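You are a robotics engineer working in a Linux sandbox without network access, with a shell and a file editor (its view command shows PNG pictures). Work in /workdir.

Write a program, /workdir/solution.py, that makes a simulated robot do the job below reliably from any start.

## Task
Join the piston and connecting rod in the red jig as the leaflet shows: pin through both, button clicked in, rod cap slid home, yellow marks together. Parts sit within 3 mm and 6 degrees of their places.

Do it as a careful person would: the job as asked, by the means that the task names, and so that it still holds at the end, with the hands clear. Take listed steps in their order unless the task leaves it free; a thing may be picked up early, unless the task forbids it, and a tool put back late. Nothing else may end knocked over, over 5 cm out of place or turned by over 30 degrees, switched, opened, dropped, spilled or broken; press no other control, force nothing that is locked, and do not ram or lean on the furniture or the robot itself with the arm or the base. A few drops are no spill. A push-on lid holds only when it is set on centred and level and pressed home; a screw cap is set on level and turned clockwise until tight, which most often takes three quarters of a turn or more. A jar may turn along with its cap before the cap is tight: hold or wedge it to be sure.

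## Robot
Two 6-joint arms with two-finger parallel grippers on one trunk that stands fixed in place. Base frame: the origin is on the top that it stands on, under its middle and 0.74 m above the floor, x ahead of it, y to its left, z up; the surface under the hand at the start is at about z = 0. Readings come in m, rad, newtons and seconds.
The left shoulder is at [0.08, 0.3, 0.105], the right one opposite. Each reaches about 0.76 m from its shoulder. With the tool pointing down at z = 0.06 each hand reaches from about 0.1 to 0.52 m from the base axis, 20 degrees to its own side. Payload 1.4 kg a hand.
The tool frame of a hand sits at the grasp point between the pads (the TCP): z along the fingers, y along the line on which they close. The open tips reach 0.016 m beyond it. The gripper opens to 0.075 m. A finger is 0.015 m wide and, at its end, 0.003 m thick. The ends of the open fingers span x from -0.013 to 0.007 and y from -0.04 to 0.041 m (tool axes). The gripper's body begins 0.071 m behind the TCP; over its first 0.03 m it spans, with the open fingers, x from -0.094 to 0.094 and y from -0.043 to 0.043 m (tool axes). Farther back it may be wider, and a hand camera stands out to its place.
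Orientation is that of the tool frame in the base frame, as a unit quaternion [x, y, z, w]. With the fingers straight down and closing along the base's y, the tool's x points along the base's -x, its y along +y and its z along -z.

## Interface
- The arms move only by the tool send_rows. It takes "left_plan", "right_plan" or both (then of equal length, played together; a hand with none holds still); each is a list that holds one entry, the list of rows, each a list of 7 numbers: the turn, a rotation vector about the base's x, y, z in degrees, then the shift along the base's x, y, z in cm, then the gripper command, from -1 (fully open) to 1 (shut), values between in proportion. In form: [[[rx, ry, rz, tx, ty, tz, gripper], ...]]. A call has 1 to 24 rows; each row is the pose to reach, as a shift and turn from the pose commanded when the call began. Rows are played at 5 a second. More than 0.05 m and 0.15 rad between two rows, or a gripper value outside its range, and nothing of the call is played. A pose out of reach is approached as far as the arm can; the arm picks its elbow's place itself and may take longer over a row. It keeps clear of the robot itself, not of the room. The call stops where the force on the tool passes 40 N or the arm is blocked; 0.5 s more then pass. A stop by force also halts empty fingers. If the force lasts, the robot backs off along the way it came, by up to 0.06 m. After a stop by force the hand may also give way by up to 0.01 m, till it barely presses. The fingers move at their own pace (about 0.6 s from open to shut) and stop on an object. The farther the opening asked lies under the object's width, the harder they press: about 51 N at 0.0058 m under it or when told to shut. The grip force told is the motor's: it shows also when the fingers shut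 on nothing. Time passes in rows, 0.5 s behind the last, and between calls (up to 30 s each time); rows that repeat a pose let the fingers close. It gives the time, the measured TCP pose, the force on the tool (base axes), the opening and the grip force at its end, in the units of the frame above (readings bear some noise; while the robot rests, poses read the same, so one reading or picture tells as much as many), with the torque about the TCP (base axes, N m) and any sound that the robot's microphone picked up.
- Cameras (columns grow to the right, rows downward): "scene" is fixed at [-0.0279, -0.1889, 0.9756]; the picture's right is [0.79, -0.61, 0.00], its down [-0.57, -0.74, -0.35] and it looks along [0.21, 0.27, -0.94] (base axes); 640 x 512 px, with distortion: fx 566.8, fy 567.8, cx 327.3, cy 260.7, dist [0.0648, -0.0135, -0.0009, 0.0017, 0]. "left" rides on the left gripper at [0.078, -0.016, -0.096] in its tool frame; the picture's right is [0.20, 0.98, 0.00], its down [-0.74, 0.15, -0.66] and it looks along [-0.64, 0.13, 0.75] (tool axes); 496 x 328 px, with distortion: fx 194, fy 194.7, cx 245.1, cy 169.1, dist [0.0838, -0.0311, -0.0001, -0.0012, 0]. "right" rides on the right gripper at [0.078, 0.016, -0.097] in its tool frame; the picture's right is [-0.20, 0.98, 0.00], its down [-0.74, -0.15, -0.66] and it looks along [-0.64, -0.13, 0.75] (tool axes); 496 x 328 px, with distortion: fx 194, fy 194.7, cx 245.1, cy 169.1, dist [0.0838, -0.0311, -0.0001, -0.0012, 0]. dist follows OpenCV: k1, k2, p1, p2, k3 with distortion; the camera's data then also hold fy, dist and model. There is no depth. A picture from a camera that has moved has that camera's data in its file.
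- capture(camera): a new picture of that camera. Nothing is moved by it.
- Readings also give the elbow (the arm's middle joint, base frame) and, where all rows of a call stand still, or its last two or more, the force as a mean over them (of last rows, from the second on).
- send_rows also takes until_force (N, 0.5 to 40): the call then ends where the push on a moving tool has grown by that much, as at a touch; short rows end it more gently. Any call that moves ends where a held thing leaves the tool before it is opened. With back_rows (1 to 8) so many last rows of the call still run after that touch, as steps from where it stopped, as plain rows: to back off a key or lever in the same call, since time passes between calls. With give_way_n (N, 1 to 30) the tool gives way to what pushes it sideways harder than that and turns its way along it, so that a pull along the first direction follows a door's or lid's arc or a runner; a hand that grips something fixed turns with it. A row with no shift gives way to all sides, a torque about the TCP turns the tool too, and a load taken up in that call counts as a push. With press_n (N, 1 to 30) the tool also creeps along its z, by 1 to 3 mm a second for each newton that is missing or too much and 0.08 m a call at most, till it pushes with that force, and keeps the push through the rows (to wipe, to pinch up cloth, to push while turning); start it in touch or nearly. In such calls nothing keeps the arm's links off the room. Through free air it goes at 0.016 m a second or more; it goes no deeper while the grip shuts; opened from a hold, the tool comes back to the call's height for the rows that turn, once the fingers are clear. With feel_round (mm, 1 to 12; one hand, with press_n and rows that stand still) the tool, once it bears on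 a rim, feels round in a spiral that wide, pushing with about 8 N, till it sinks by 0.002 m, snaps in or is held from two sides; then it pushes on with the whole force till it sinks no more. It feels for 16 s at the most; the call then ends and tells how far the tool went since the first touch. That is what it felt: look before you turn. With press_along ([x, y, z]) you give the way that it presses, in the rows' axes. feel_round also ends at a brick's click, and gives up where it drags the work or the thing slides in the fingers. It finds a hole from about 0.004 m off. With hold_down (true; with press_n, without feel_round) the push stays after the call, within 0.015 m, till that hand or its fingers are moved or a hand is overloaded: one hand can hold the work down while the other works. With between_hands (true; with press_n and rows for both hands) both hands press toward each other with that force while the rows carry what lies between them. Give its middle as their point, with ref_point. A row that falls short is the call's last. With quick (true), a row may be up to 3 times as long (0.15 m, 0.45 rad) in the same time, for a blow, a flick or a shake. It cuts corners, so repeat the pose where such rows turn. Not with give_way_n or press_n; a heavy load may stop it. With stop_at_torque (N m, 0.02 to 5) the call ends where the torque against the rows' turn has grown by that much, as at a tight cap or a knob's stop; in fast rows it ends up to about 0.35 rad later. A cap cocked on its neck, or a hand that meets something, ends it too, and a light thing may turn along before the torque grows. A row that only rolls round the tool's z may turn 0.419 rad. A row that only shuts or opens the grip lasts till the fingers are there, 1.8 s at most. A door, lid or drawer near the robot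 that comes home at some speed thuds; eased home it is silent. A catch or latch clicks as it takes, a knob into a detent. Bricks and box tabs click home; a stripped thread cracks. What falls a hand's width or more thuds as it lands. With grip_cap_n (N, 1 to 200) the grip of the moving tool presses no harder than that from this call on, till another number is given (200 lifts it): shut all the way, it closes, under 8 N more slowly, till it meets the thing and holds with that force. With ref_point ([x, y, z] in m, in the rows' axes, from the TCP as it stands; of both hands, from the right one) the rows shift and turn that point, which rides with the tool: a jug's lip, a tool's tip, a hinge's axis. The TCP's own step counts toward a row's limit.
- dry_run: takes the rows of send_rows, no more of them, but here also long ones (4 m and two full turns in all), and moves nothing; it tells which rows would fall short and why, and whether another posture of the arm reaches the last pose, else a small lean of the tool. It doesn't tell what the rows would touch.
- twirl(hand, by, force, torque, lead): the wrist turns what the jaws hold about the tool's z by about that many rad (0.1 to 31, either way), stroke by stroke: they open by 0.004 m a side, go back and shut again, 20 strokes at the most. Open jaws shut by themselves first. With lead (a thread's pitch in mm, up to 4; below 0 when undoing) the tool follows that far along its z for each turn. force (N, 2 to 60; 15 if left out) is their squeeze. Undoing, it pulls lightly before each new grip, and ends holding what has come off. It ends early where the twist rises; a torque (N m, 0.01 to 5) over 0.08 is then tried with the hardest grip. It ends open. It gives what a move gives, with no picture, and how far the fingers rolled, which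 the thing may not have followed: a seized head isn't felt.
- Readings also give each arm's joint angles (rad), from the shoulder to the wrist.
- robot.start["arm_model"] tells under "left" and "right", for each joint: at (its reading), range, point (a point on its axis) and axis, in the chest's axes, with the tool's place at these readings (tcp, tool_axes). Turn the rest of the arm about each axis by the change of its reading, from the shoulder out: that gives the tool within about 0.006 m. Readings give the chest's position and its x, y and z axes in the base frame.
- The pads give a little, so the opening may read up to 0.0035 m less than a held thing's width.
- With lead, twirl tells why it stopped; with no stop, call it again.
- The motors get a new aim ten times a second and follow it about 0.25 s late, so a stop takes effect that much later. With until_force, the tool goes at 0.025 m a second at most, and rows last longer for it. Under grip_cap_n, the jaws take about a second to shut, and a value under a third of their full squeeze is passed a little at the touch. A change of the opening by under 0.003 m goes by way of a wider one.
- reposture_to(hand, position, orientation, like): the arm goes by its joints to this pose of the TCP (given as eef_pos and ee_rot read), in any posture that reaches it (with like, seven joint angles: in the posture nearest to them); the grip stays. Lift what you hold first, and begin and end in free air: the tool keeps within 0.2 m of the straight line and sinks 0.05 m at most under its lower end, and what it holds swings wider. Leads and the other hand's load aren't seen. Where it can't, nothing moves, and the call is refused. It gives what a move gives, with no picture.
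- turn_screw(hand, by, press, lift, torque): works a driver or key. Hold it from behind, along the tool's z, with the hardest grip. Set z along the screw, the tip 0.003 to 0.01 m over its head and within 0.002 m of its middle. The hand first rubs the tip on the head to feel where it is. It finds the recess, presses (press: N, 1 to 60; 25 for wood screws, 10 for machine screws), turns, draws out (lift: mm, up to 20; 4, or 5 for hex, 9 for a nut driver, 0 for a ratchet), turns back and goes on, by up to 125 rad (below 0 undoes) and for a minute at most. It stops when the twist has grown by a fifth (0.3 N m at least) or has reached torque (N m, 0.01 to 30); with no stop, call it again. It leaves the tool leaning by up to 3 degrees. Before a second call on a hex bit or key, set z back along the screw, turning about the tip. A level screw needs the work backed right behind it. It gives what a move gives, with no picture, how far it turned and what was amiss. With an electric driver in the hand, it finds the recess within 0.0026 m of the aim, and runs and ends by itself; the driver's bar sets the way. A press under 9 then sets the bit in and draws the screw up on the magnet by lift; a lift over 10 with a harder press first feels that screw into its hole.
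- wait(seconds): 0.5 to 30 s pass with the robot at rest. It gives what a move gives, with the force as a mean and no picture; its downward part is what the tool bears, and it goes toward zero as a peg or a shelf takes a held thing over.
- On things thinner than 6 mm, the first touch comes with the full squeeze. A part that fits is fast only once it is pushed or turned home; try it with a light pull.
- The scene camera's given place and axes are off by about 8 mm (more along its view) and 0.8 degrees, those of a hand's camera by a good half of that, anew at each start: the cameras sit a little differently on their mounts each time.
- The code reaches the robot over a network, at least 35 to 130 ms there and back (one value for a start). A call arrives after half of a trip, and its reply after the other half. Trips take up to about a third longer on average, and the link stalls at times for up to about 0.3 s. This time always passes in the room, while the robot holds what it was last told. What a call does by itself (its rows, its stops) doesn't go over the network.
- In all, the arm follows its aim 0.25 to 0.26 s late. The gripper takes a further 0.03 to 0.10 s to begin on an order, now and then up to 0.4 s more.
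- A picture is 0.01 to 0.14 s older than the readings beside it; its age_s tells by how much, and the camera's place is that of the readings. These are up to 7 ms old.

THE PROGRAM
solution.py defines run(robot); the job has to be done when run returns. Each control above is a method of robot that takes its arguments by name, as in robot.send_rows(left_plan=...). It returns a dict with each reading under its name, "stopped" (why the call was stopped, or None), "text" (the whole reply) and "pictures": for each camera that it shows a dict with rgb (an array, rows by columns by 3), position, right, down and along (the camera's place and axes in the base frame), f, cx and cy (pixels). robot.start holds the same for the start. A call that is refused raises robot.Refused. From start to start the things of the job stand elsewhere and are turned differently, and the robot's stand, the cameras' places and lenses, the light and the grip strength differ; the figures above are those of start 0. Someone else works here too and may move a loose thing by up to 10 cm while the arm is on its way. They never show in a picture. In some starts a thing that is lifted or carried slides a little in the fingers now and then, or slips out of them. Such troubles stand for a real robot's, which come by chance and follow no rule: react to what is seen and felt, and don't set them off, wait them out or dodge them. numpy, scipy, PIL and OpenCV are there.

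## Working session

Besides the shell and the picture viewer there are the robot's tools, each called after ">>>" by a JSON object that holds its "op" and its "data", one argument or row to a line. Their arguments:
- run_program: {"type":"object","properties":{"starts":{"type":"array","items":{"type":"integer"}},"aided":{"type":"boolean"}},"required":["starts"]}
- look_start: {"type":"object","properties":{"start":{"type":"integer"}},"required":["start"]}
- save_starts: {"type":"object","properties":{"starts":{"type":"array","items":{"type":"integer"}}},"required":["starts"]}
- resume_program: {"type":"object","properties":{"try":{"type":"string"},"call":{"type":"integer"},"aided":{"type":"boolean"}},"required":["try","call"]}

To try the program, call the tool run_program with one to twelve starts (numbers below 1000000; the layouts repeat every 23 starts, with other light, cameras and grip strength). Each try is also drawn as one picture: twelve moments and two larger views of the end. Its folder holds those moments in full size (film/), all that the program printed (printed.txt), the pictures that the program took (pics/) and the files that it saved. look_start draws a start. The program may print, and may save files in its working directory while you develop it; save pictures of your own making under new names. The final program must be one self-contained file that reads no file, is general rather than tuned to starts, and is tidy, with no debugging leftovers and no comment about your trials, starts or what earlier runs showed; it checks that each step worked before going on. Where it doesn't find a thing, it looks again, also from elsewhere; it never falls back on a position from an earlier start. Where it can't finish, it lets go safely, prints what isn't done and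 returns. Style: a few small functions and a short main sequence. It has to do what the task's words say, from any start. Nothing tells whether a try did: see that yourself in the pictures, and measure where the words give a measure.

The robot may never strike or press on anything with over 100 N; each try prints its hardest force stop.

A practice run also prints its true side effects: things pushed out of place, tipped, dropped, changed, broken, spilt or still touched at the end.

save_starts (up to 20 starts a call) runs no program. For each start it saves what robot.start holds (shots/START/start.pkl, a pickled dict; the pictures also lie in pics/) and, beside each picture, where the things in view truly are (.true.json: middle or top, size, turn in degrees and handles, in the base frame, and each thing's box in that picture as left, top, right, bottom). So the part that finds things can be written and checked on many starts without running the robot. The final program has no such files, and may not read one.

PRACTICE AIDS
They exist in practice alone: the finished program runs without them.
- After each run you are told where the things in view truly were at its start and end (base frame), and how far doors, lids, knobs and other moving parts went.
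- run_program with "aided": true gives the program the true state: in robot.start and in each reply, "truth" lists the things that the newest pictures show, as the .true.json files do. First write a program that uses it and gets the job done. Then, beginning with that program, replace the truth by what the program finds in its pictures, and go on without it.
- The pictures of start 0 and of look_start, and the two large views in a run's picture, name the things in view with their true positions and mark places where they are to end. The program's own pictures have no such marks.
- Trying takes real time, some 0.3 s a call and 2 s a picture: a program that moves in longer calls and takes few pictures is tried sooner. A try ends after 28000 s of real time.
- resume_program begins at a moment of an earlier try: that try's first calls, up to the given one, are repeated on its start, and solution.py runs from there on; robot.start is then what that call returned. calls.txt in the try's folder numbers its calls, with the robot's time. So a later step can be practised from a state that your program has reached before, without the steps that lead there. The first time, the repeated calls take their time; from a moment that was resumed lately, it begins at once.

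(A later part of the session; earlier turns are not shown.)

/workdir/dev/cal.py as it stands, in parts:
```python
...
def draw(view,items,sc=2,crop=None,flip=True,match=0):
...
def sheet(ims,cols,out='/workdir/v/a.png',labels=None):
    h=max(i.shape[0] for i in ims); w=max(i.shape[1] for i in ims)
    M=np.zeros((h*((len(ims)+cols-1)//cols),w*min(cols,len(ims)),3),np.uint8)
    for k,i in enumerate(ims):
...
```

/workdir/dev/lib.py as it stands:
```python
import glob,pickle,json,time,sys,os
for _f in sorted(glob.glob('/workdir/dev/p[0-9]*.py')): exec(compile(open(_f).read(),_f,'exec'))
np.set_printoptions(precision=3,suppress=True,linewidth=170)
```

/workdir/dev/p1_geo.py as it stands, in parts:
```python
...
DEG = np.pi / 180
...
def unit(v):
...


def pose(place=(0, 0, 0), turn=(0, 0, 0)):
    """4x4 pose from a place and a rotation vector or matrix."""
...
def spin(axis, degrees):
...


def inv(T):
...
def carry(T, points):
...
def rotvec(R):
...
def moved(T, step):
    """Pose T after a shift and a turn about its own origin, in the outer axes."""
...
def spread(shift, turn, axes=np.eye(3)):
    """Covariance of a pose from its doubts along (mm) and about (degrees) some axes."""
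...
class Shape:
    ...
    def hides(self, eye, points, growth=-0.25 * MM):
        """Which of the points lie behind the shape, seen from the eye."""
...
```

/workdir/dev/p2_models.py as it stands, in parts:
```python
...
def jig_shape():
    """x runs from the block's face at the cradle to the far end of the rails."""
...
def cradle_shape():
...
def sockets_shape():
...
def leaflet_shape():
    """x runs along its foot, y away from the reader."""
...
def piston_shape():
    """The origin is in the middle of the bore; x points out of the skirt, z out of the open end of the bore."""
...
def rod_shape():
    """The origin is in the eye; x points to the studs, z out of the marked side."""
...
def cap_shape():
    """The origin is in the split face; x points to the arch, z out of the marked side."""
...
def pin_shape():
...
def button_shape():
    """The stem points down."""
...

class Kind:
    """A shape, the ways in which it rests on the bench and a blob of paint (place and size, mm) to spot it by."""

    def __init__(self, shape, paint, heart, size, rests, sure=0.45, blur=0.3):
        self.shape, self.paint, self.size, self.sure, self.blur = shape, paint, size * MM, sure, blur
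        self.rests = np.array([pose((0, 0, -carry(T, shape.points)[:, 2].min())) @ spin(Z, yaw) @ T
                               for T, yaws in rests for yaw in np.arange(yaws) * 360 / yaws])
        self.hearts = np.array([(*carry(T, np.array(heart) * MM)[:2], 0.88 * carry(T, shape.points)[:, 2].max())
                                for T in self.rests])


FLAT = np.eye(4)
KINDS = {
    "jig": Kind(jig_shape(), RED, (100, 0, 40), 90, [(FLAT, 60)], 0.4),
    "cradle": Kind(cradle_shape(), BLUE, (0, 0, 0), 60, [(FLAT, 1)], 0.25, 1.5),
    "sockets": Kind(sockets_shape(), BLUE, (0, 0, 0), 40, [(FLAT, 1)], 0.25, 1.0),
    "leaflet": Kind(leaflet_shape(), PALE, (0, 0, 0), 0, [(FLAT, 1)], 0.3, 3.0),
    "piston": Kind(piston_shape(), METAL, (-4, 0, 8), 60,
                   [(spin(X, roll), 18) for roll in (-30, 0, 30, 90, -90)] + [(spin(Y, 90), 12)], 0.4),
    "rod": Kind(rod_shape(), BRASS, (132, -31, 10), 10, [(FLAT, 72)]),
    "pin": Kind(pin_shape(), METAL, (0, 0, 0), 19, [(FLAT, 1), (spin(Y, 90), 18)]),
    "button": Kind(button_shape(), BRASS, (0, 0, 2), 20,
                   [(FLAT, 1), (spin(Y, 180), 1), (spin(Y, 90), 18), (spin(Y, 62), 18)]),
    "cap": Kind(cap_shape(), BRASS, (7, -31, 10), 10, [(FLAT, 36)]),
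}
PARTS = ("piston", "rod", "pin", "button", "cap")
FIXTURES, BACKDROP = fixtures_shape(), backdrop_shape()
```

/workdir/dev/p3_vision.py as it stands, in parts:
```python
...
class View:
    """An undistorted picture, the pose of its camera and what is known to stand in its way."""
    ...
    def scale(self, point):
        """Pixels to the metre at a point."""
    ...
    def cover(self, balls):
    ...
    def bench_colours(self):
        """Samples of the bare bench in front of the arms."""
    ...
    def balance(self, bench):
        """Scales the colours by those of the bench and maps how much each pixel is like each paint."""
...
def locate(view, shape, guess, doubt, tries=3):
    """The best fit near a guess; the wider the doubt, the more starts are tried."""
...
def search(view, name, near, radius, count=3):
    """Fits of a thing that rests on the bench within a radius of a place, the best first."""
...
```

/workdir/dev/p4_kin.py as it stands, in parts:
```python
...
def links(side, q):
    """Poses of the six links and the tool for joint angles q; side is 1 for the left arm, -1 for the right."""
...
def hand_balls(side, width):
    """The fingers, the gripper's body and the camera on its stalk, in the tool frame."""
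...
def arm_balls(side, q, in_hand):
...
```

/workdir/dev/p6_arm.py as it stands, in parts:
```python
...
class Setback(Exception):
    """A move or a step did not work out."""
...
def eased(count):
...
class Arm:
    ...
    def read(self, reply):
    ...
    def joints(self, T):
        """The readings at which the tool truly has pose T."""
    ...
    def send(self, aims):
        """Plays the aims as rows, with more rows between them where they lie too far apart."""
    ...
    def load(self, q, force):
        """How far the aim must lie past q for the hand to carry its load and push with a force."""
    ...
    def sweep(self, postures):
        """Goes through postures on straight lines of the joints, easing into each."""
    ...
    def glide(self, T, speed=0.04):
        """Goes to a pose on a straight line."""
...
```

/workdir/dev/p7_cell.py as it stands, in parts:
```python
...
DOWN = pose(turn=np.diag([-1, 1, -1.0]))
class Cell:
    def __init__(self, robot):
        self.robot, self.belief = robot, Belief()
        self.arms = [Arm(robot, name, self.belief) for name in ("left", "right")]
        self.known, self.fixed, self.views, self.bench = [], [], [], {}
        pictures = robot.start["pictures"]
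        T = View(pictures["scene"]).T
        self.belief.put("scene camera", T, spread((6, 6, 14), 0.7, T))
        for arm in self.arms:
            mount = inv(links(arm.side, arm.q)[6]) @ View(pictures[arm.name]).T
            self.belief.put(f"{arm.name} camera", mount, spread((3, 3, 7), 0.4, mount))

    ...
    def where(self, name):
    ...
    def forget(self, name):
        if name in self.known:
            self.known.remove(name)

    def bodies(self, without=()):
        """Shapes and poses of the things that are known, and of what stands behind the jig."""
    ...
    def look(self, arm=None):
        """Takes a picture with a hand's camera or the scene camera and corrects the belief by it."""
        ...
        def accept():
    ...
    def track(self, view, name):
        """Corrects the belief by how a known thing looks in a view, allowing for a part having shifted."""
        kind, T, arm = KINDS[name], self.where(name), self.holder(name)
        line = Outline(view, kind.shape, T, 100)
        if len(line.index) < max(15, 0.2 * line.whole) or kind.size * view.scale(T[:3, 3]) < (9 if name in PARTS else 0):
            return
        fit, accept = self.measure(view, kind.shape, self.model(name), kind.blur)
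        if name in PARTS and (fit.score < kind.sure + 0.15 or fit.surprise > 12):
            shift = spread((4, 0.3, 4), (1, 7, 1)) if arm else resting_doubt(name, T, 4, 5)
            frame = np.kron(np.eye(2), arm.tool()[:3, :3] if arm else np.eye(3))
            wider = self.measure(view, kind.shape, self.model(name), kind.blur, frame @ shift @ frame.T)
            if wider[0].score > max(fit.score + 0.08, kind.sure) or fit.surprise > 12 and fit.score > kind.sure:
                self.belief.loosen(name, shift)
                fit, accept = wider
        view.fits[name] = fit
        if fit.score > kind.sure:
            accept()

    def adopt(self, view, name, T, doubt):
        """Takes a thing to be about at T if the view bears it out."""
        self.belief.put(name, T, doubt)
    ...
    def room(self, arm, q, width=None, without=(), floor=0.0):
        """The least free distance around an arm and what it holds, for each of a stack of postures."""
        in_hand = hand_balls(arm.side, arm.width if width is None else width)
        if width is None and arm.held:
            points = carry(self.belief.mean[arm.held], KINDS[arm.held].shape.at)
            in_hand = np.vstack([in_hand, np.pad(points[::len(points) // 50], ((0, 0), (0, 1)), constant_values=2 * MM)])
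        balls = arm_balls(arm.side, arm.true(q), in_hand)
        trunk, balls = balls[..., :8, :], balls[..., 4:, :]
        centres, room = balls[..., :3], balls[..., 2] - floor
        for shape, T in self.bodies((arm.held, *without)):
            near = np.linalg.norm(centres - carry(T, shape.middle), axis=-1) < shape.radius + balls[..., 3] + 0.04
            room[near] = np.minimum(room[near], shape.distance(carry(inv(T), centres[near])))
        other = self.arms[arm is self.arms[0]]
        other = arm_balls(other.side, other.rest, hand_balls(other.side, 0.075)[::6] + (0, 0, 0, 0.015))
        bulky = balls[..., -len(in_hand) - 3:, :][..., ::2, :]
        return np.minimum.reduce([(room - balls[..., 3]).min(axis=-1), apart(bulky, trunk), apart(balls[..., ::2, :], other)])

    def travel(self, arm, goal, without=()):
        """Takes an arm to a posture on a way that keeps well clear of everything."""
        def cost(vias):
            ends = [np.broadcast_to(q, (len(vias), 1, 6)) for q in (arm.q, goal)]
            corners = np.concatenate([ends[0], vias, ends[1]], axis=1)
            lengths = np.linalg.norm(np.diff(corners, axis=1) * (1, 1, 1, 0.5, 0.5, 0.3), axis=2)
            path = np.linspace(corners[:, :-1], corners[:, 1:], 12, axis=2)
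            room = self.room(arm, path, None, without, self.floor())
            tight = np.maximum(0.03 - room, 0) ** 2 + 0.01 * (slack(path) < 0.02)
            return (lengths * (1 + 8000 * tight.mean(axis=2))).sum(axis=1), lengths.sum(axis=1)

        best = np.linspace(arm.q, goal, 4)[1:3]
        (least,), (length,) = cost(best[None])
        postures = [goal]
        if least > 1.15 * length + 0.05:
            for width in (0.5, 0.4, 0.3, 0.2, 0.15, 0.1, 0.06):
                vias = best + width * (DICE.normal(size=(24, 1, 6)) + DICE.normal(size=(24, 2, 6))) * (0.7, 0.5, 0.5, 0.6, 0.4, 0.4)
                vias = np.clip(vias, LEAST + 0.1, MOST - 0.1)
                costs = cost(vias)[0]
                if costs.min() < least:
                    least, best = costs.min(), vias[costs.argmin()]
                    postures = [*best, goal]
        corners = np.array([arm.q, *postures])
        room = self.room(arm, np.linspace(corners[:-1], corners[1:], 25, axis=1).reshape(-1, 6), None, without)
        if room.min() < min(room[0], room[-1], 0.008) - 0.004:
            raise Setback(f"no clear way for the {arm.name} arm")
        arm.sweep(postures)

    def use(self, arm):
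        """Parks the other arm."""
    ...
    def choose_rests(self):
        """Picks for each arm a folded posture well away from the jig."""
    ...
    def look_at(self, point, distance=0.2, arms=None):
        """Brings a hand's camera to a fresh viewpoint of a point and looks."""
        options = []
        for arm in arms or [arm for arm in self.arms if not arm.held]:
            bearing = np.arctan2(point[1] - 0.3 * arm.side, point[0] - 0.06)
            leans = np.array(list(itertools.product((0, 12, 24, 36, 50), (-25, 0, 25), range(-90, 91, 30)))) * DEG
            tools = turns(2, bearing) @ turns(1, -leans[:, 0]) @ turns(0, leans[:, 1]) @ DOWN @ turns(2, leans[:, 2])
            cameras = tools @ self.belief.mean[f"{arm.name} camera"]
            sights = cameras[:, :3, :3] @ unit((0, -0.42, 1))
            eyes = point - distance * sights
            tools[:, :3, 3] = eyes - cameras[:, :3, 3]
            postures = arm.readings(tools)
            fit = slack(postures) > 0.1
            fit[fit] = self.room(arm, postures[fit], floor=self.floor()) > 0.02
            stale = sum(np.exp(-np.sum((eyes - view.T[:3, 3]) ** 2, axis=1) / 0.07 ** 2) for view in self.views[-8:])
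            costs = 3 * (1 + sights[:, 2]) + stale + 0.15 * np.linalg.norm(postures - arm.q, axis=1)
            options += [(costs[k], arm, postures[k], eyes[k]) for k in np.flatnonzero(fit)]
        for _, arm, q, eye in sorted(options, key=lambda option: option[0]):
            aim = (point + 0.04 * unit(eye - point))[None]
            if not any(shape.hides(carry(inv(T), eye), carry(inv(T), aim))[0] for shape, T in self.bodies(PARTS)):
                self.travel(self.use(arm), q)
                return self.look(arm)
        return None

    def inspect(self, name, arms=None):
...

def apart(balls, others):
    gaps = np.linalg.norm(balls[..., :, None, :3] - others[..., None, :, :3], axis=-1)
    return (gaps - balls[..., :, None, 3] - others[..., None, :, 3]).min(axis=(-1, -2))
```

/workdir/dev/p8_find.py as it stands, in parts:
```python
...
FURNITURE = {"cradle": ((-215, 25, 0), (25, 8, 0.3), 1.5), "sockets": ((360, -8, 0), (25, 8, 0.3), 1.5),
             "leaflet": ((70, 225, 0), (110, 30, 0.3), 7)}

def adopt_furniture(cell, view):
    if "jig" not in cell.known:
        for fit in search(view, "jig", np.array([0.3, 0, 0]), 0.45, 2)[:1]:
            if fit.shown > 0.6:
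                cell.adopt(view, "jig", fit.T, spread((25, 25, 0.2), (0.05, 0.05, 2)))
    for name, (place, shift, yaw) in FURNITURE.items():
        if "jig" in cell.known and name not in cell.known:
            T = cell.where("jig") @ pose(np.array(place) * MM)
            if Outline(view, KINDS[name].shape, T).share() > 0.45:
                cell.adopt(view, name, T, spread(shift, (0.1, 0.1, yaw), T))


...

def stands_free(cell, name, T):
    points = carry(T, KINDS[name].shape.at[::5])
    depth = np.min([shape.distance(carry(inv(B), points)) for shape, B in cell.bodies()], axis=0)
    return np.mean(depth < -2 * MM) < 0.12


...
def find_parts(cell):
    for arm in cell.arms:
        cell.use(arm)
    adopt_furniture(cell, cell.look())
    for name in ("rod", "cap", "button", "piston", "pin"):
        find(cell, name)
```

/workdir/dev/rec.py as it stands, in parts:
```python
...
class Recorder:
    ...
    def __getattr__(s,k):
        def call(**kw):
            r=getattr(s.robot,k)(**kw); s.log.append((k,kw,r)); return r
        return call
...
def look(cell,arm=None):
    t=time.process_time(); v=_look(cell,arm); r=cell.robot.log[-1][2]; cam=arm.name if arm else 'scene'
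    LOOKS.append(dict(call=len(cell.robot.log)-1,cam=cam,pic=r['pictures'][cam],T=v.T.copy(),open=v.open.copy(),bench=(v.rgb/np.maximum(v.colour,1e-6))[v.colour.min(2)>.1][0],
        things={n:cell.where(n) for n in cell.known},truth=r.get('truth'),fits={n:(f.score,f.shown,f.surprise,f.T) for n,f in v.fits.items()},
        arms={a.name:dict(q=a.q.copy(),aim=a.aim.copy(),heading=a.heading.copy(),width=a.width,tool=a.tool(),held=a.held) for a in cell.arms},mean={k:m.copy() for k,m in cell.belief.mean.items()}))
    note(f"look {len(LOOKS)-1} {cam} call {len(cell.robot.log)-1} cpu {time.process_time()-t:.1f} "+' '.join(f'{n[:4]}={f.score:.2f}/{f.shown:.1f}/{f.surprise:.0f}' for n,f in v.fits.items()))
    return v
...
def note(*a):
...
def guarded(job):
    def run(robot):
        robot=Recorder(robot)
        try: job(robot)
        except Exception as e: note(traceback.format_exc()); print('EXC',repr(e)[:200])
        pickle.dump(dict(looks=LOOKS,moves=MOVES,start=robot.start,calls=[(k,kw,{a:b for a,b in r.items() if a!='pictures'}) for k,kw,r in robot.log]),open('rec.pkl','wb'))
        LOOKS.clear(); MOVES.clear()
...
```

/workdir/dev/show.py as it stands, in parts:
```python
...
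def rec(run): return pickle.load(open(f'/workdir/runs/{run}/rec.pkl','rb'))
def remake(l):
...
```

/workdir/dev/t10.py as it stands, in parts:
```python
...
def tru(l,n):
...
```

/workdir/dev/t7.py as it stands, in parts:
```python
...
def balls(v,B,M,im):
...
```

```bash
cd /workdir/dev; python - <<'E'
s=open('p2_models.py').read()
s=s.replace('''        self.rests = np.array([pose((0, 0, -carry(T, shape.points)[:, 2].min())) @ spin(Z, yaw) @ T
                               for T, yaws in rests for yaw in np.arange(yaws) * 360 / yaws])
''','''        self.rests = resting(shape, rests)
''')
s=s.replace('''class Kind:''','''def resting(shape, ways):
    """Poses on the bench from a list of attitudes, each with its turns about the vertical."""
    return np.array([pose((0, 0, -carry(T, shape.points)[:, 2].min())) @ spin(Z, yaw) @ T for T, yaws in ways for yaw in yaws])


def around(step):
    return range(0, 360, step)


class Kind:''')
a=s.index('KINDS = {'); b=s.index('PARTS = (')
s=s[:a]+'''KINDS = {
    "jig": Kind(jig_shape(), RED, (95, 0, 40), 90, [(FLAT, range(-170, -9, 4))], 0.4),
    "cradle": Kind(cradle_shape(), BLUE, (0, 0, 0), 60, [(FLAT, [0])], 0.25, 1.5),
    "sockets": Kind(sockets_shape(), BLUE, (0, 0, 0), 40, [(FLAT, [0])], 0.25, 1.0),
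    "leaflet": Kind(leaflet_shape(), PALE, (0, 0, 0), 0, [(FLAT, [0])], 0.4, 3.0),
    "piston": Kind(piston_shape(), METAL, (-4, 0, 8), 60,
                   [(spin(X, roll), around(20)) for roll in (-30, 0, 30, 90, -90)] + [(spin(Y, 90), around(30))], 0.4),
    "rod": Kind(rod_shape(), BRASS, (132, -31, 10), 10, [(FLAT, around(5))]),
    "pin": Kind(pin_shape(), METAL, (0, 0, 0), 19, [(FLAT, [0]), (spin(Y, 90), range(0, 180, 15))]),
    "button": Kind(button_shape(), BRASS, (0, 0, 2), 20,
                   [(FLAT, [0]), (spin(Y, 180), [0]), (spin(Y, 90), around(30)), (spin(Y, 62), around(30))]),
    "cap": Kind(cap_shape(), BRASS, (7, -31, 10), 10, [(FLAT, around(10))]),
}
'''+s[b:]
open('p2_models.py','w').write(s)
s=open('p7_cell.py').read()
s=s.replace('''        if len(line.index) < max(15, 0.2 * line.whole) or kind.size * view.scale(T[:3, 3]) < (9 if name in PARTS else 0):
''','''        least = 0.2 if name in self.seen else 0.45
        if len(line.index) < max(15, least * line.whole) or kind.shape.radius * view.scale(T[:3, 3]) < 9:
''')
s=s.replace('''        if fit.score > kind.sure:
            accept()

    def adopt''','''        if fit.score > kind.sure:
            self.seen.add(name)
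            accept()

    def adopt''')
s=s.replace("self.known, self.fixed, self.views, self.bench = [], [], [], {}","self.known, self.seen, self.views, self.bench = [], set(), [], {}")
s=s.replace("            self.known.remove(name)\n","            self.known.remove(name)\n            self.seen.discard(name)\n")
s=s.replace("hand_balls(other.side, 0.075)[::6] + (0, 0, 0, 0.015))","hand_balls(other.side, 0.075)[::6]) + (0, 0, 0, 0.025)")
open('p7_cell.py','w').write(s)
s=open('p8_find.py').read()
a=s.index('def adopt_furniture'); b=s.index('def stands_free')
s=s[:a]+'''def find_jig(cell):
    for spot in [None] + [(0.22, y, 0) for y in (0, 0.12, -0.12, 0.2, -0.2)]:
        view = cell.look_at(np.array(spot), 0.3) if spot else cell.look()
        for fit in search(view, "jig", np.array([0.3, 0, 0]), 0.3, 3)[:1] if view else []:
            if fit.shown > 0.5 and cell.adopt(view, "jig", fit.T, spread((25, 25, 0.2), (0.05, 0.05, 2))):
                return view
    raise Setback("the red jig is nowhere to be seen")


def survey(cell):
    """Folds the arms, finds the furniture and lets each hand's camera learn its errors on the jig."""
    for arm in cell.arms:
        arm.sweep([arm.rest])
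    view = find_jig(cell)
    for name, (place, shift, yaw) in FURNITURE.items():
        T = cell.where("jig") @ pose(np.array(place) * MM)
        cell.belief.put(name, T, spread(shift, (0.1, 0.1, yaw), T))
        cell.known.append(name)
        cell.track(view, name)
    cell.choose_rests()
    for arm in cell.arms:
        for along in (0.07, 0.07 - 0.1 * arm.side, 0.07 + 0.05 * arm.side):
            cell.look_at(carry(cell.where("jig"), (along, 0, 0.03)), 0.25, [arm])


'''+s[b:]
s=s.replace("    adopt_furniture(cell, cell.look())\n","    cell.look()\n")
open('p8_find.py','w').write(s)
s=open('rec.py').read()
s=s.replace("r=getattr(s.robot,k)(**kw); s.log","t=time.time(); r=getattr(s.robot,k)(**kw); r['wall']=time.time()-t; s.log")
s=s.replace("""call {len(cell.robot.log)-1} cpu {time.process_time()-t:.1f} ""","""c{len(cell.robot.log)-1} """)
s=s.replace("        robot=Recorder(robot)\n","        robot=Recorder(robot); t0=time.time(); c0=time.process_time()\n")
s=s.replace("        pickle.dump(dict(looks","        note(f'wall {time.time()-t0:.0f} cpu {time.process_time()-c0:.0f} robot',{k:(sum(c[0]==k for c in robot.log),round(sum(c[2].get('wall',0) for c in robot.log if c[0]==k))) for k in {c[0] for c in robot.log}},os.environ.get('OMP_NUM_THREADS'),os.environ.get('OPENBLAS_NUM_THREADS'))\n        pickle.dump(dict(looks")
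open('rec.py','w').write(s)
E
cat > t13.py <<'E'
from t10 import *
for s in list(range(25))+[32,41,43,44]:
    st=pickle.load(open(f'/workdir/shots/{s}/start.pkl','rb')); v=View(st['pictures']['scene'])
    for n,sd in (('left',1),('right',-1)): v.cover(arm_balls(sd,np.array(st[n+'_joint angles'])[JOINTS],hand_balls(sd,.075)))
    v.screens=[(FIXTURES,FLAT)]; v.balance(np.median(v.bench_colours(),axis=0)); t0=time.time()
    F=search(v,'jig',np.array([.3,0,0]),.3,3)
    o=f'{s} '
    for f in F[:1]:
        g=locate(v,KINDS['jig'].shape,f.T,spread((25,25,5),(.7,.7,2)))
        o+=f'{f.score:.2f}/{f.shown:.1f} -> {g.score:.2f} {g.T[:2,3].round(2)} {np.arctan2(g.T[1,0],g.T[0,0])/DEG:.0f} {time.time()-t0:.1f}s'
    print(o)
E
export OMP_NUM_THREADS=1; python t13.py | paste - -; python - <<'E'
import sys; sys.path.insert(0,'/workdir/dev')
from t10 import *
a=arm_balls(-1,np.array([1.258,.553,1.023,1.321,1.567,1.45]),hand_balls(-1,.075)); b=arm_balls(1,np.array([-1.197,-.628,1.778,1.349,1.573,0]),hand_balls(1,.075))
d=np.linalg.norm(a[:,None,:3]-b[None,:,:3],axis=2)-a[:,None,3]-b[None,:,3]; print(d.min(),np.unravel_index(d.argmin(),d.shape),len(a),[len(x) for x in LINK_BALLS])
E
```

```text
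0 0.42/1.0 -> 0.60 [0.2  0.15] -89 1.3s	1 0.63/0.9 -> 0.68 [0.24 0.13] -89 0.9s
2 0.65/1.0 -> 0.72 [0.21 0.07] -90 1.2s	3 0.52/1.0 -> 0.65 [0.26 0.07] -89 1.3s
4 0.50/1.0 -> 0.68 [0.26 0.21] -90 1.5s	5 0.49/1.0 -> 0.73 [0.26 0.21] -91 1.4s
6 0.62/1.0 -> 0.69 [0.26 0.1 ] -90 1.4s	7 0.44/1.0 -> 0.67 [0.24 0.22] -90 1.3s
8 0.48/0.9 -> 0.62 [0.24 0.09] -91 1.3s	9 0.72/1.0 -> 0.72 [ 0.22 -0.09] -45 1.3s
10 0.54/1.0 -> 0.75 [0.25 0.11] -89 1.4s	11 0.47/1.0 -> 0.70 [0.26 0.05] -90 1.2s
12 0.47/1.0 -> 0.47 [0.26 0.12] -91 1.4s	13 0.33/0.6 -> 0.70 [ 0.22 -0.08] -89 0.4s
14 0.48/1.0 -> 0.69 [0.26 0.1 ] -91 1.3s	15 0.43/1.0 -> 0.44 [0.14 0.14] -89 1.3s
16 0.54/0.9 -> 0.64 [0.26 0.2 ] -90 0.9s	17 0.50/1.0 -> 0.62 [0.25 0.18] -90 1.1s
18 0.46/1.0 -> 0.66 [0.26 0.1 ] -91 1.1s	19 0.49/1.0 -> 0.67 [0.26 0.12] -90 1.3s
20 0.66/1.0 -> 0.69 [ 0.33 -0.17] -45 0.9s	21 0.28/1.0 -> 0.29 [0.61 0.12] -139 1.4s
22 0.71/1.0 -> 0.72 [0.24 0.11] -90 1.4s	23 0.40/1.0 -> 0.41 [0.19 0.18] -89 1.3s
24 0.53/1.0 -> 0.53 [0.26 0.12] -90 1.9s	32 0.41/0.8 -> 0.59 [ 0.22 -0.1 ] -45 0.5s
41 0.49/1.0 -> 0.67 [0.24 0.11] -90 1.3s	43 0.68/1.0 -> 0.68 [ 0.32 -0.18] -45 1.0s
44 0.26/1.0 -> 0.26 [0.65 0.09] -138 1.1s	
0.002174721616341385 (np.int64(115), np.int64(8)) 116 [3, 7, 6, 4, 3]
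```

```bash
cd /workdir/dev; python - <<'E'
s=open('p7_cell.py').read()
a=s.index('        other = self.arms[arm is self.arms[0]]\n        other = arm_balls'); b=s.index('    def travel')
s=s[:a]+'''        other = self.arms[arm is self.arms[0]]
        other = arm_balls(other.side, other.rest, hand_balls(other.side, 0.075)[-17::2]) + (0, 0, 0, 0.02)
        return np.minimum.reduce([(room - balls[..., 3]).min(axis=-1), apart(balls[..., 16:, :], trunk), apart(balls, other)])

'''+s[b:]
a=s.index('def apart(')
s=s[:a]+'''def apart(balls, others):
    a, b = balls.astype(np.float32), np.swapaxes(others, -1, -2).astype(np.float32)
    squares = (a[..., :3] ** 2).sum(axis=-1)[..., None] + (b[..., :3, :] ** 2).sum(axis=-2)[..., None, :]
    return (np.sqrt(np.abs(squares - 2 * a[..., :3] @ b[..., :3, :])) - a[..., 3:] - b[..., 3:, :]).min(axis=(-1, -2))
'''
s=s.replace('''        for _, arm, q, eye in sorted(options, key=lambda option: option[0]):
            aim = (point + 0.04 * unit(eye - point))[None]
            if not any(shape.hides(carry(inv(T), eye), carry(inv(T), aim))[0] for shape, T in self.bodies(PARTS)):
                self.travel(self.use(arm), q)
                return self.look(arm)
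        return None
''','''        for _, arm, q in sorted(options, key=lambda option: option[0])[:3]:
            with contextlib.suppress(Setback):
                self.travel(self.use(arm), q)
                return self.look(arm)
        return None
''')
s=s.replace('''            options += [(costs[k], arm, postures[k], eyes[k]) for k in np.flatnonzero(fit)]
''','''            for shape, T in self.bodies(PARTS):
                costs += 2 * shape.hides(carry(inv(T), point + 0.01 * Z), carry(inv(T), eyes))
            options += [(costs[k], arm, postures[k]) for k in np.flatnonzero(fit)]
''')
open('p7_cell.py','w').write(s)
s=open('p1_geo.py').read(); open('p1_geo.py','w').write('import contextlib\n'+s)
s=open('p8_find.py').read()
a=s.index('def find_jig'); b=s.index('def survey')
s=s[:a]+'''def find_jig(cell):
    shape = KINDS["jig"].shape
    for spot in [None] + [(0.22, y, 0) for y in (0, 0.12, -0.12, 0.2, -0.2)]:
        view = cell.look_at(np.array(spot), 0.3) if spot else cell.look()
        for rough in search(view, "jig", np.array([0.28, 0, 0]), 0.36, 3)[:1] if view else []:
            starts = [rough.T @ pose((x, 0, 0)) for x in np.linspace(-0.05, 0.05, 15)]
            fit = max((Fit(view, shape, T, spread(10, (0.7, 0.7, 2)), T) for T in starts), key=lambda fit: fit.merit)
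            T = pose(fit.T[:3, 3] * (1, 1, 0), rotvec(fit.T) * Z)
            if fit.shown > 0.5 and fit.score > 0.5 and cell.adopt(view, "jig", T, spread((25, 25, 0.2), (0.05, 0.05, 2))):
                return view
    raise Setback("the red jig is nowhere to be seen")


'''+s[b:]
open('p8_find.py','w').write(s)
s=open('t13.py').read()
s=s.replace("np.array([.3,0,0]),.3,3)","np.array([.28,0,0]),.36,3)").replace("g=locate(v,KINDS['jig'].shape,f.T,spread((25,25,5),(.7,.7,2)))","g=max((Fit(v,KINDS['jig'].shape,T,spread(10,(.7,.7,2)),T) for T in [f.T@pose((x,0,0)) for x in np.linspace(-.05,.05,15)]),key=lambda f:f.merit)")
open('t13.py','w').write(s)
E
export OMP_NUM_THREADS=1; python t13.py | paste - - -
cat > ../solution.py <<'E'
import sys; sys.path.insert(0,'/workdir/dev')
from rec import *
@guarded
def run(robot):
    cell=Cell(robot); survey(cell); find_parts(cell)
    for a in cell.arms: cell.use(a)
    cell.look(); rng=np.random.default_rng(1); J=cell.where('jig')
    for arm in cell.arms:
        cell.use(arm)
        p=carry(J,(0.07-.1*arm.side,-0.02,0)); d=p[:2]-(0.06,.3*arm.side); b=np.arctan2(d[1],d[0]); r=min(np.hypot(*d),.31)
        T0=pose((.06+r*np.cos(b),.3*arm.side+r*np.sin(b),.12))@spin(Z,b/DEG)@spin(Y,-12)@DOWN@spin(Z,40)
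        cell.travel(arm,arm.joints(T0)); arm.friction=FRICTION.copy()
        for k in range(7):
            T=moved(T0,rng.normal(size=3)*.007); arm.glide(T); g=arm.joints(T)
            for i in range(4):
                e=g-arm.q; go=np.abs(e)>.0015; same=np.sign(e)==arm.heading
                aim=np.where(go,np.where(same,arm.aim+e,arm.aim+e+1.5*np.sign(e)*FRICTION),arm.aim)
                arm.heading=np.where(go,np.sign(e),arm.heading); q0=arm.q; a0=arm.aim; arm.send([aim]*(1+k%2))
                MOVES.append(dict(arm=arm.name,fine=1,q0=q0,goal=g,q=arm.q,aim=arm.aim,aim0=a0,heading=arm.heading,n=1+k%2))
    q=arm.q; T=links(arm.side,q+.05)[6]
    r=robot.reposture_to(hand=arm.name,position=T[:3,3].tolist(),orientation=Rotation.from_matrix(T[:3,:3]).as_quat().tolist(),like=np.insert(q+.05,2,0).tolist())
    arm.read(r); note('reposture',(arm.q-q-.05)*1000,r['stopped']); arm.aim=q+.05
    for s in (1,-1,1):
        arm.send(arm.aim+s*.12*eased(8)); note('lead',(arm.aim-arm.q)*1000)
E
```

```text
0 0.42/1.0 -> 0.60 [0.2  0.15] -89 1.2s	1 0.63/0.9 -> 0.68 [0.24 0.13] -89 0.8s	2 0.65/1.0 -> 0.72 [0.21 0.07] -90 1.1s
3 0.52/1.0 -> 0.65 [0.26 0.07] -89 1.4s	4 0.50/1.0 -> 0.67 [0.26 0.21] -90 1.3s	5 0.49/1.0 -> 0.74 [0.26 0.21] -91 1.3s
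6 0.62/1.0 -> 0.69 [0.26 0.1 ] -90 1.2s	7 0.44/1.0 -> 0.68 [0.24 0.22] -89 1.2s	8 0.48/0.9 -> 0.62 [0.24 0.09] -91 1.1s
9 0.72/1.0 -> 0.73 [ 0.22 -0.09] -45 1.0s	10 0.54/1.0 -> 0.75 [0.25 0.11] -89 1.2s	11 0.47/1.0 -> 0.70 [0.26 0.05] -90 1.1s
12 0.47/1.0 -> 0.68 [0.26 0.11] -91 1.2s	13 0.33/0.6 -> 0.70 [ 0.22 -0.08] -88 0.4s	14 0.48/1.0 -> 0.69 [0.26 0.1 ] -91 1.2s
15 0.43/1.0 -> 0.65 [0.14 0.12] -89 1.1s	16 0.54/0.9 -> 0.64 [0.26 0.2 ] -90 1.1s	17 0.50/1.0 -> 0.64 [0.25 0.18] -90 1.1s
18 0.46/1.0 -> 0.66 [0.26 0.1 ] -91 1.0s	19 0.49/1.0 -> 0.67 [0.26 0.12] -90 1.0s	20 0.66/1.0 -> 0.69 [ 0.33 -0.17] -45 1.1s
21 0.28/1.0 -> 0.29 [0.61 0.12] -139 0.8s	22 0.71/1.0 -> 0.72 [0.24 0.11] -90 1.0s	23 0.40/1.0 -> 0.61 [0.19 0.18] -91 0.9s
24 0.53/1.0 -> 0.72 [0.26 0.1 ] -90 1.1s	32 0.38/1.0 -> 0.38 [0.68 0.26] -159 0.8s	41 0.49/1.0 -> 0.67 [0.24 0.11] -90 1.2s
43 0.69/1.0 -> 0.68 [ 0.32 -0.18] -45 1.4s	44 0.26/1.0 -> 0.26 [0.62 0.12] -138 1.2s	
```

>>> {"op": "run_program", "data": {
  "starts": [9,1,5,21],
  "aided": true
}}

```text
start 9: the program ran to its end; ended at 214 s after 76 calls; force stops 0; side effects: none; picture: runs/015_start9/film.png
truly, at the start (base frame, m): piston middle [0.12, 0.161, 0.038], turned -63.0 degrees; connecting rod middle [0.246, 0.047, 0.01], turned 134.0 degrees; gudgeon pin middle [0.409, -0.291, 0.009], turned -127.0 degrees; rod cap middle [0.602, -0.25, 0.01], turned 165.0 degrees; pin button middle [0.376, -0.092, 0.008], turned 80.0 degrees; scraper ring carton middle [0.236, 0.433, 0.04], turned -51.0 degrees; leaflet middle [0.485, 0.104, 0.133], turned -37.0 degrees; scraper ring carton middle [0.17, 0.498, 0.04], turned -41.0 degrees
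truly, at the end (base frame, m): piston middle [0.12, 0.161, 0.038], turned -63.0 degrees; connecting rod middle [0.246, 0.047, 0.01], turned 134.0 degrees; rod cap middle [0.602, -0.25, 0.01], turned 165.0 degrees; pin button middle [0.376, -0.092, 0.008], turned 80.0 degrees; scraper ring carton middle [0.236, 0.433, 0.04], turned -51.0 degrees; scraper ring carton middle [0.17, 0.498, 0.04], turned -41.0 degrees; leaflet middle [0.485, 0.104, 0.133], turned -37.0 degrees
EXC Setback('the cap is nowhere to be seen')

start 1: the program ran to its end; ended at 270 s after 84 calls; force stops 0; side effects: none; picture: runs/015_start1/film.png
truly, at the start (base frame, m): piston middle [0.383, 0.226, 0.038], turned 93.0 degrees; connecting rod middle [0.384, -0.002, 0.01], turned -93.0 degrees; gudgeon pin middle [0.337, 0.027, 0.009], turned 90.0 degrees; rod cap middle [0.336, -0.246, 0.01], turned 0.0 degrees; pin button middle [0.261, -0.326, 0.012], turned 1.0 degrees; rod nut carton middle [0.613, -0.399, 0.027], turned -88.0 degrees; leaflet middle [0.545, 0.022, 0.133], turned -89.0 degrees; scraper ring carton middle [0.623, 0.489, 0.04], turned -96.0 degrees; rod nut carton middle [0.624, -0.487, 0.027], turned -87.0 degrees; rod nut carton middle [0.608, -0.575, 0.027], turned -86.0 degrees; scraper ring carton middle [0.623, 0.582, 0.04], turned -86.0 degrees; scraper ring carton middle [0.62, 0.675, 0.04], turned -87.0 degrees
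truly, at the end (base frame, m): piston middle [0.383, 0.226, 0.038], turned 93.0 degrees; connecting rod middle [0.384, -0.002, 0.01], turned -93.0 degrees; gudgeon pin middle [0.337, 0.027, 0.009], turned 90.0 degrees; rod cap middle [0.336, -0.246, 0.01], turned 0.0 degrees; pin button middle [0.261, -0.326, 0.012], turned 1.0 degrees; leaflet middle [0.545, 0.022, 0.133], turned -89.0 degrees
EXC Setback('the cap is nowhere to be seen')

start 5: the program ran to its end; ended at 249 s after 89 calls; force stops 0; side effects: none; picture: runs/015_start5/film.png
truly, at the start (base frame, m): piston middle [0.311, 0.329, 0.038], turned 171.0 degrees; connecting rod middle [0.361, 0.013, 0.01], turned -98.0 degrees; gudgeon pin middle [0.323, -0.218, 0.024], turned 25.0 degrees; rod cap middle [0.325, -0.159, 0.01], turned -119.0 degrees; pin button middle [0.187, -0.181, 0.008], turned 31.0 degrees; leaflet middle [0.585, 0.149, 0.133], turned -95.0 degrees; rod nut carton middle [0.613, -0.299, 0.027], turned -88.0 degrees; rod nut carton middle [0.624, -0.387, 0.027], turned -87.0 degrees; scraper ring carton middle [0.623, 0.589, 0.04], turned -96.0 degrees
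truly, at the end (base frame, m): piston middle [0.311, 0.329, 0.038], turned 171.0 degrees; connecting rod middle [0.361, 0.013, 0.01], turned -98.0 degrees; gudgeon pin middle [0.323, -0.218, 0.024], turned 25.0 degrees; rod cap middle [0.325, -0.159, 0.01], turned -119.0 degrees; leaflet middle [0.585, 0.149, 0.133], turned -95.0 degrees
EXC Setback('the cap is nowhere to be seen')

start 21: the program ran to its end; ended at 30 s after 13 calls; force stops 0; side effects: none; picture: runs/015_start21/film.png
truly, at the start (base frame, m): piston middle [0.382, 0.431, 0.038], turned -150.0 degrees; connecting rod middle [0.363, 0.13, 0.01], turned -125.0 degrees; gudgeon pin middle [0.155, -0.015, 0.024], turned 87.0 degrees; rod cap middle [0.071, 0.094, 0.01], turned 125.0 degrees; pin button middle [0.177, 0.158, 0.008], turned 30.0 degrees; rod nut carton middle [0.293, -0.291, 0.027], turned -133.0 degrees; rod nut carton middle [0.238, -0.361, 0.027], turned -132.0 degrees; rod nut carton middle [0.165, -0.412, 0.027], turned -131.0 degrees; leaflet middle [0.623, 0.084, 0.133], turned -139.0 degrees
truly, at the end (base frame, m): piston middle [0.382, 0.431, 0.038], turned -150.0 degrees; connecting rod middle [0.363, 0.13, 0.01], turned -125.0 degrees; gudgeon pin middle [0.155, -0.015, 0.024], turned 87.0 degrees; rod cap middle [0.071, 0.094, 0.01], turned 125.0 degrees; pin button middle [0.177, 0.158, 0.008], turned 30.0 degrees; rod nut carton middle [0.238, -0.361, 0.027], turned -132.0 degrees; rod nut carton middle [0.293, -0.291, 0.027], turned -133.0 degrees; rod nut carton middle [0.165, -0.412, 0.027], turned -131.0 degrees
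EXC Setback('the red jig is nowhere to be seen')
```

```bash
cd /workdir/runs; tail -qn1 015*/notes.txt; for s in 5 21; do echo == $s; grep look 015_start$s/notes.txt | head -16 | cut -c1-150; done; cd ../dev; export OMP_NUM_THREADS=1; python - <<'E'
from t10 import *
ims=[]
R=rec('015_start5')
for i in range(7,14):
    l=R['looks'][i]; v=remake(l); t=tru(l,'cap'); c=np.array(t['centre'])
    F=search(v,'cap',c,.09); print(i,[(round(f.score,2),round(f.shown,1),(carry(f.T,KINDS['cap'].shape.middle)-c).round(3)) for f in F])
    ims.append(draw(v,[(KINDS['cap'].shape,f.T) for f in F[:1]],3,(c,60),False))
R=rec('015_start21')
for l in R['looks']:
    v=remake(l); F=search(v,'jig',np.array([.28,0,0]),.36,3); print([(round(f.score,2),round(f.shown,1),f.T[:2,3]) for f in F]); ims.append(cv2.resize(draw(v,[(KINDS['jig'].shape,f.T) for f in F[:1]],1),None,fx=.7,fy=.7))
sheet(ims,4)
E
```

```text
wall 414 cpu 41 robot {'start': (1, 0), 'capture': (29, 52), 'send_rows': (55, 317)} 1 1
wall 45 cpu 5 robot {'capture': (6, 11), 'start': (1, 0), 'send_rows': (7, 28)} 1 1
wall 371 cpu 36 robot {'send_rows': (59, 283), 'start': (1, 0), 'capture': (30, 48)} 1 1
wall 334 cpu 46 robot {'send_rows': (46, 231), 'capture': (30, 50), 'start': (1, 0)} 1 1
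== 5
look 0 scene c3 
look 1 left c5 fing=0.79/0.6/3 jig=0.59/0.7/5
look 2 left c7 fing=0.74/0.6/0 jig=0.57/0.6/2 crad=0.39/1.0/2 leaf=0.87/0.3/1
look 3 left c9 fing=0.72/0.6/0 jig=0.59/0.7/4 leaf=0.90/0.2/0
look 4 right c14 fing=0.88/0.5/2 jig=0.72/0.8/5 crad=0.38/1.0/2
look 5 right c16 fing=0.84/0.5/0 jig=0.68/1.0/2 crad=0.40/1.0/0
look 6 right c18 fing=0.78/0.6/0 jig=0.66/0.7/10 crad=0.18/1.0/0
look 7 scene c21 jig=0.74/1.0/0 crad=0.44/1.0/1 sock=0.57/1.0/0 leaf=0.90/0.5/2
look 8 right c24 fing=0.86/0.6/0 jig=0.63/0.7/1 sock=0.55/0.4/0 leaf=0.95/0.3/1
look 9 right c26 jig=0.71/0.6/1 leaf=0.78/0.4/1 rod=0.58/0.9/2
look 10 right c28 jig=0.69/0.7/2 sock=0.64/1.0/2 leaf=0.76/0.4/0 rod=0.48/0.9/1
look 11 right c30 jig=0.70/0.8/2 sock=0.57/0.3/0 rod=0.62/0.8/0
look 12 left c34 fing=0.84/0.6/0 crad=0.38/1.0/6
look 13 left c36 
look 14 left c39 jig=0.52/0.7/3 rod=0.39/0.3/1
look 15 left c41 jig=0.57/0.6/2 sock=0.50/0.7/0 rod=0.62/0.5/1
== 21
look 0 scene c3 
look 1 right c5 fing=0.85/0.6/1
look 2 right c7 fing=0.81/0.6/0
look 3 right c9 fing=0.76/0.6/0
look 4 right c11 fing=0.78/0.6/0
look 5 right c13 
7 [(np.float64(0.67), 1.0, array([-0.01 ,  0.001, -0.001]))]
8 []
9 []
10 [(np.float64(0.46), 0.9, array([-0.008,  0.001, -0.001]))]
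11 []
12 []
13 []
[(np.float64(0.23), 1.0, array([0.429, 0.057])), (np.float64(0.23), 0.6, array([0.414, 0.38 ])), (np.float64(0.17), 0.4, array([0.297, 0.276]))]
[(np.float64(0.27), 0.9, array([0.469, 0.381])), (np.float64(0.16), 0.7, array([0.295, 0.302]))]
[(np.float64(0.25), 1.0, array([0.431, 0.347])), (np.float64(0.25), 1.0, array([0.381, 0.305]))]
[(np.float64(0.17), 0.7, array([ 0.325, -0.307])), (np.float64(0.18), 0.5, array([0.248, 0.263]))]
[(np.float64(0.31), 0.9, array([0.404, 0.327])), (np.float64(0.22), 1.0, array([0.38 , 0.297]))]
[(np.float64(0.19), 0.7, array([ 0.333, -0.292])), (np.float64(0.21), 0.5, array([0.269, 0.278]))]
```

View /workdir/v/a.png

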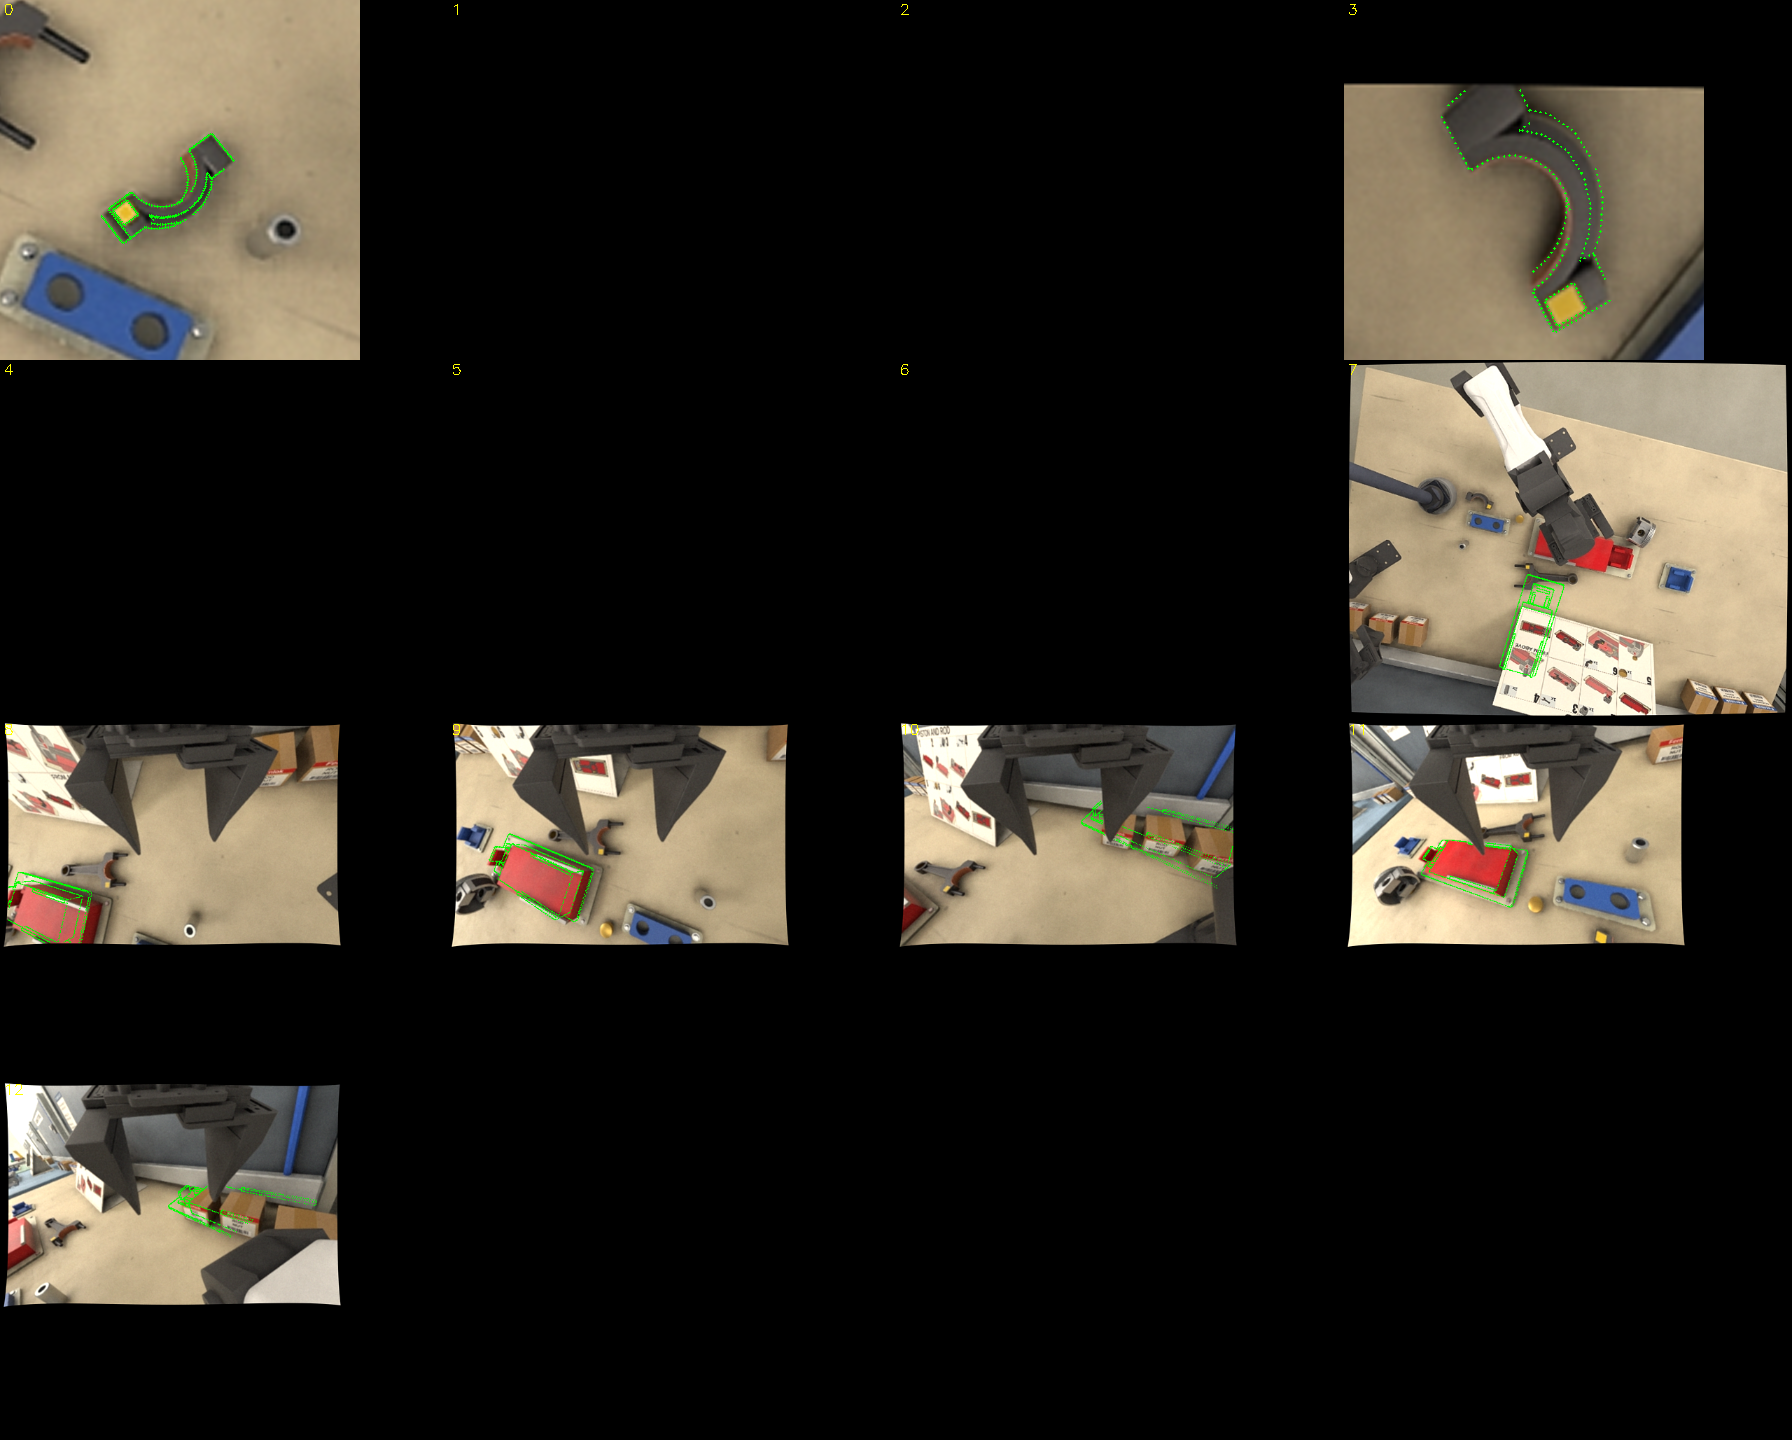

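```bash
cd /workdir/dev; cat > replay.py <<'E'
"replays the recorded replies of a run while the calls stay of the same kind"
from t10 import *
class Ended(Exception): pass
class Replay:
    Refused=ValueError
    def __init__(s,run,upto=10**9):
        s.R=rec(run); s.start=s.R['start']; s.n=0; s.upto=upto; s.pics={l['call']:l for l in s.R['looks']}; s.worst=0
    def __getattr__(s,k):
        def call(**kw):
            s.n+=1
            if s.n>=len(s.R['calls']) or s.n>s.upto: raise Ended(s.n)
            kk,kw0,r=s.R['calls'][s.n]
            if kk!=k or set(kw)!=set(kw0) or kw.get('camera')!=kw0.get('camera'): raise Ended(f'{s.n}: {k} {list(kw)} but {kk} {list(kw0)}')
            if k=='capture': r={**r,'pictures':{kw['camera']:s.pics[s.n]['pic']}}
            return r
        return call
E
export OMP_NUM_THREADS=1; python - <<'E'
import lib
from replay import *
def conf(cell,name,T,c=lib.confirm):
    print('confirm',name,T[:3,3]); r=c(cell,name,T); print(r,cell.views[-1].fits.get(name) and cell.views[-1].fits[name].score); return r
lib.confirm=conf
cell=Cell(Replay('015_start5',28))
try: survey(cell); find_parts(cell)
except Ended as e: print('ended',e)
for v in cell.views: print([(round(f.merit,2),f.T[:2,3],stands_free(cell,'cap',f.T)) for f in v.finds.get('cap',[])])
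E
```

```text
confirm rod [0.373 0.086 0.01 ]
True 0.5767840442754834
confirm cap [ 0.323 -0.145  0.009]
False None
ended 29
[(np.float64(0.67), array([ 0.329, -0.15 ]), np.True_), (np.float64(0.24), array([ 0.196, -0.155]), np.True_)]
[]
[(np.float64(0.22), array([0.33 , 0.362]), np.True_)]
[]
[]
[]
[]
[(np.float64(0.67), array([ 0.323, -0.145]), np.True_), (np.float64(0.25), array([ 0.19 , -0.151]), np.True_)]
[]
[]
[(np.float64(0.45), array([ 0.325, -0.145]), np.True_), (np.float64(0.19), array([ 0.222, -0.169]), np.True_), (np.float64(0.18), array([ 0.188, -0.21 ]), np.True_), (np.float64(0.17), array([ 0.227, -0.171]), np.True_)]
```

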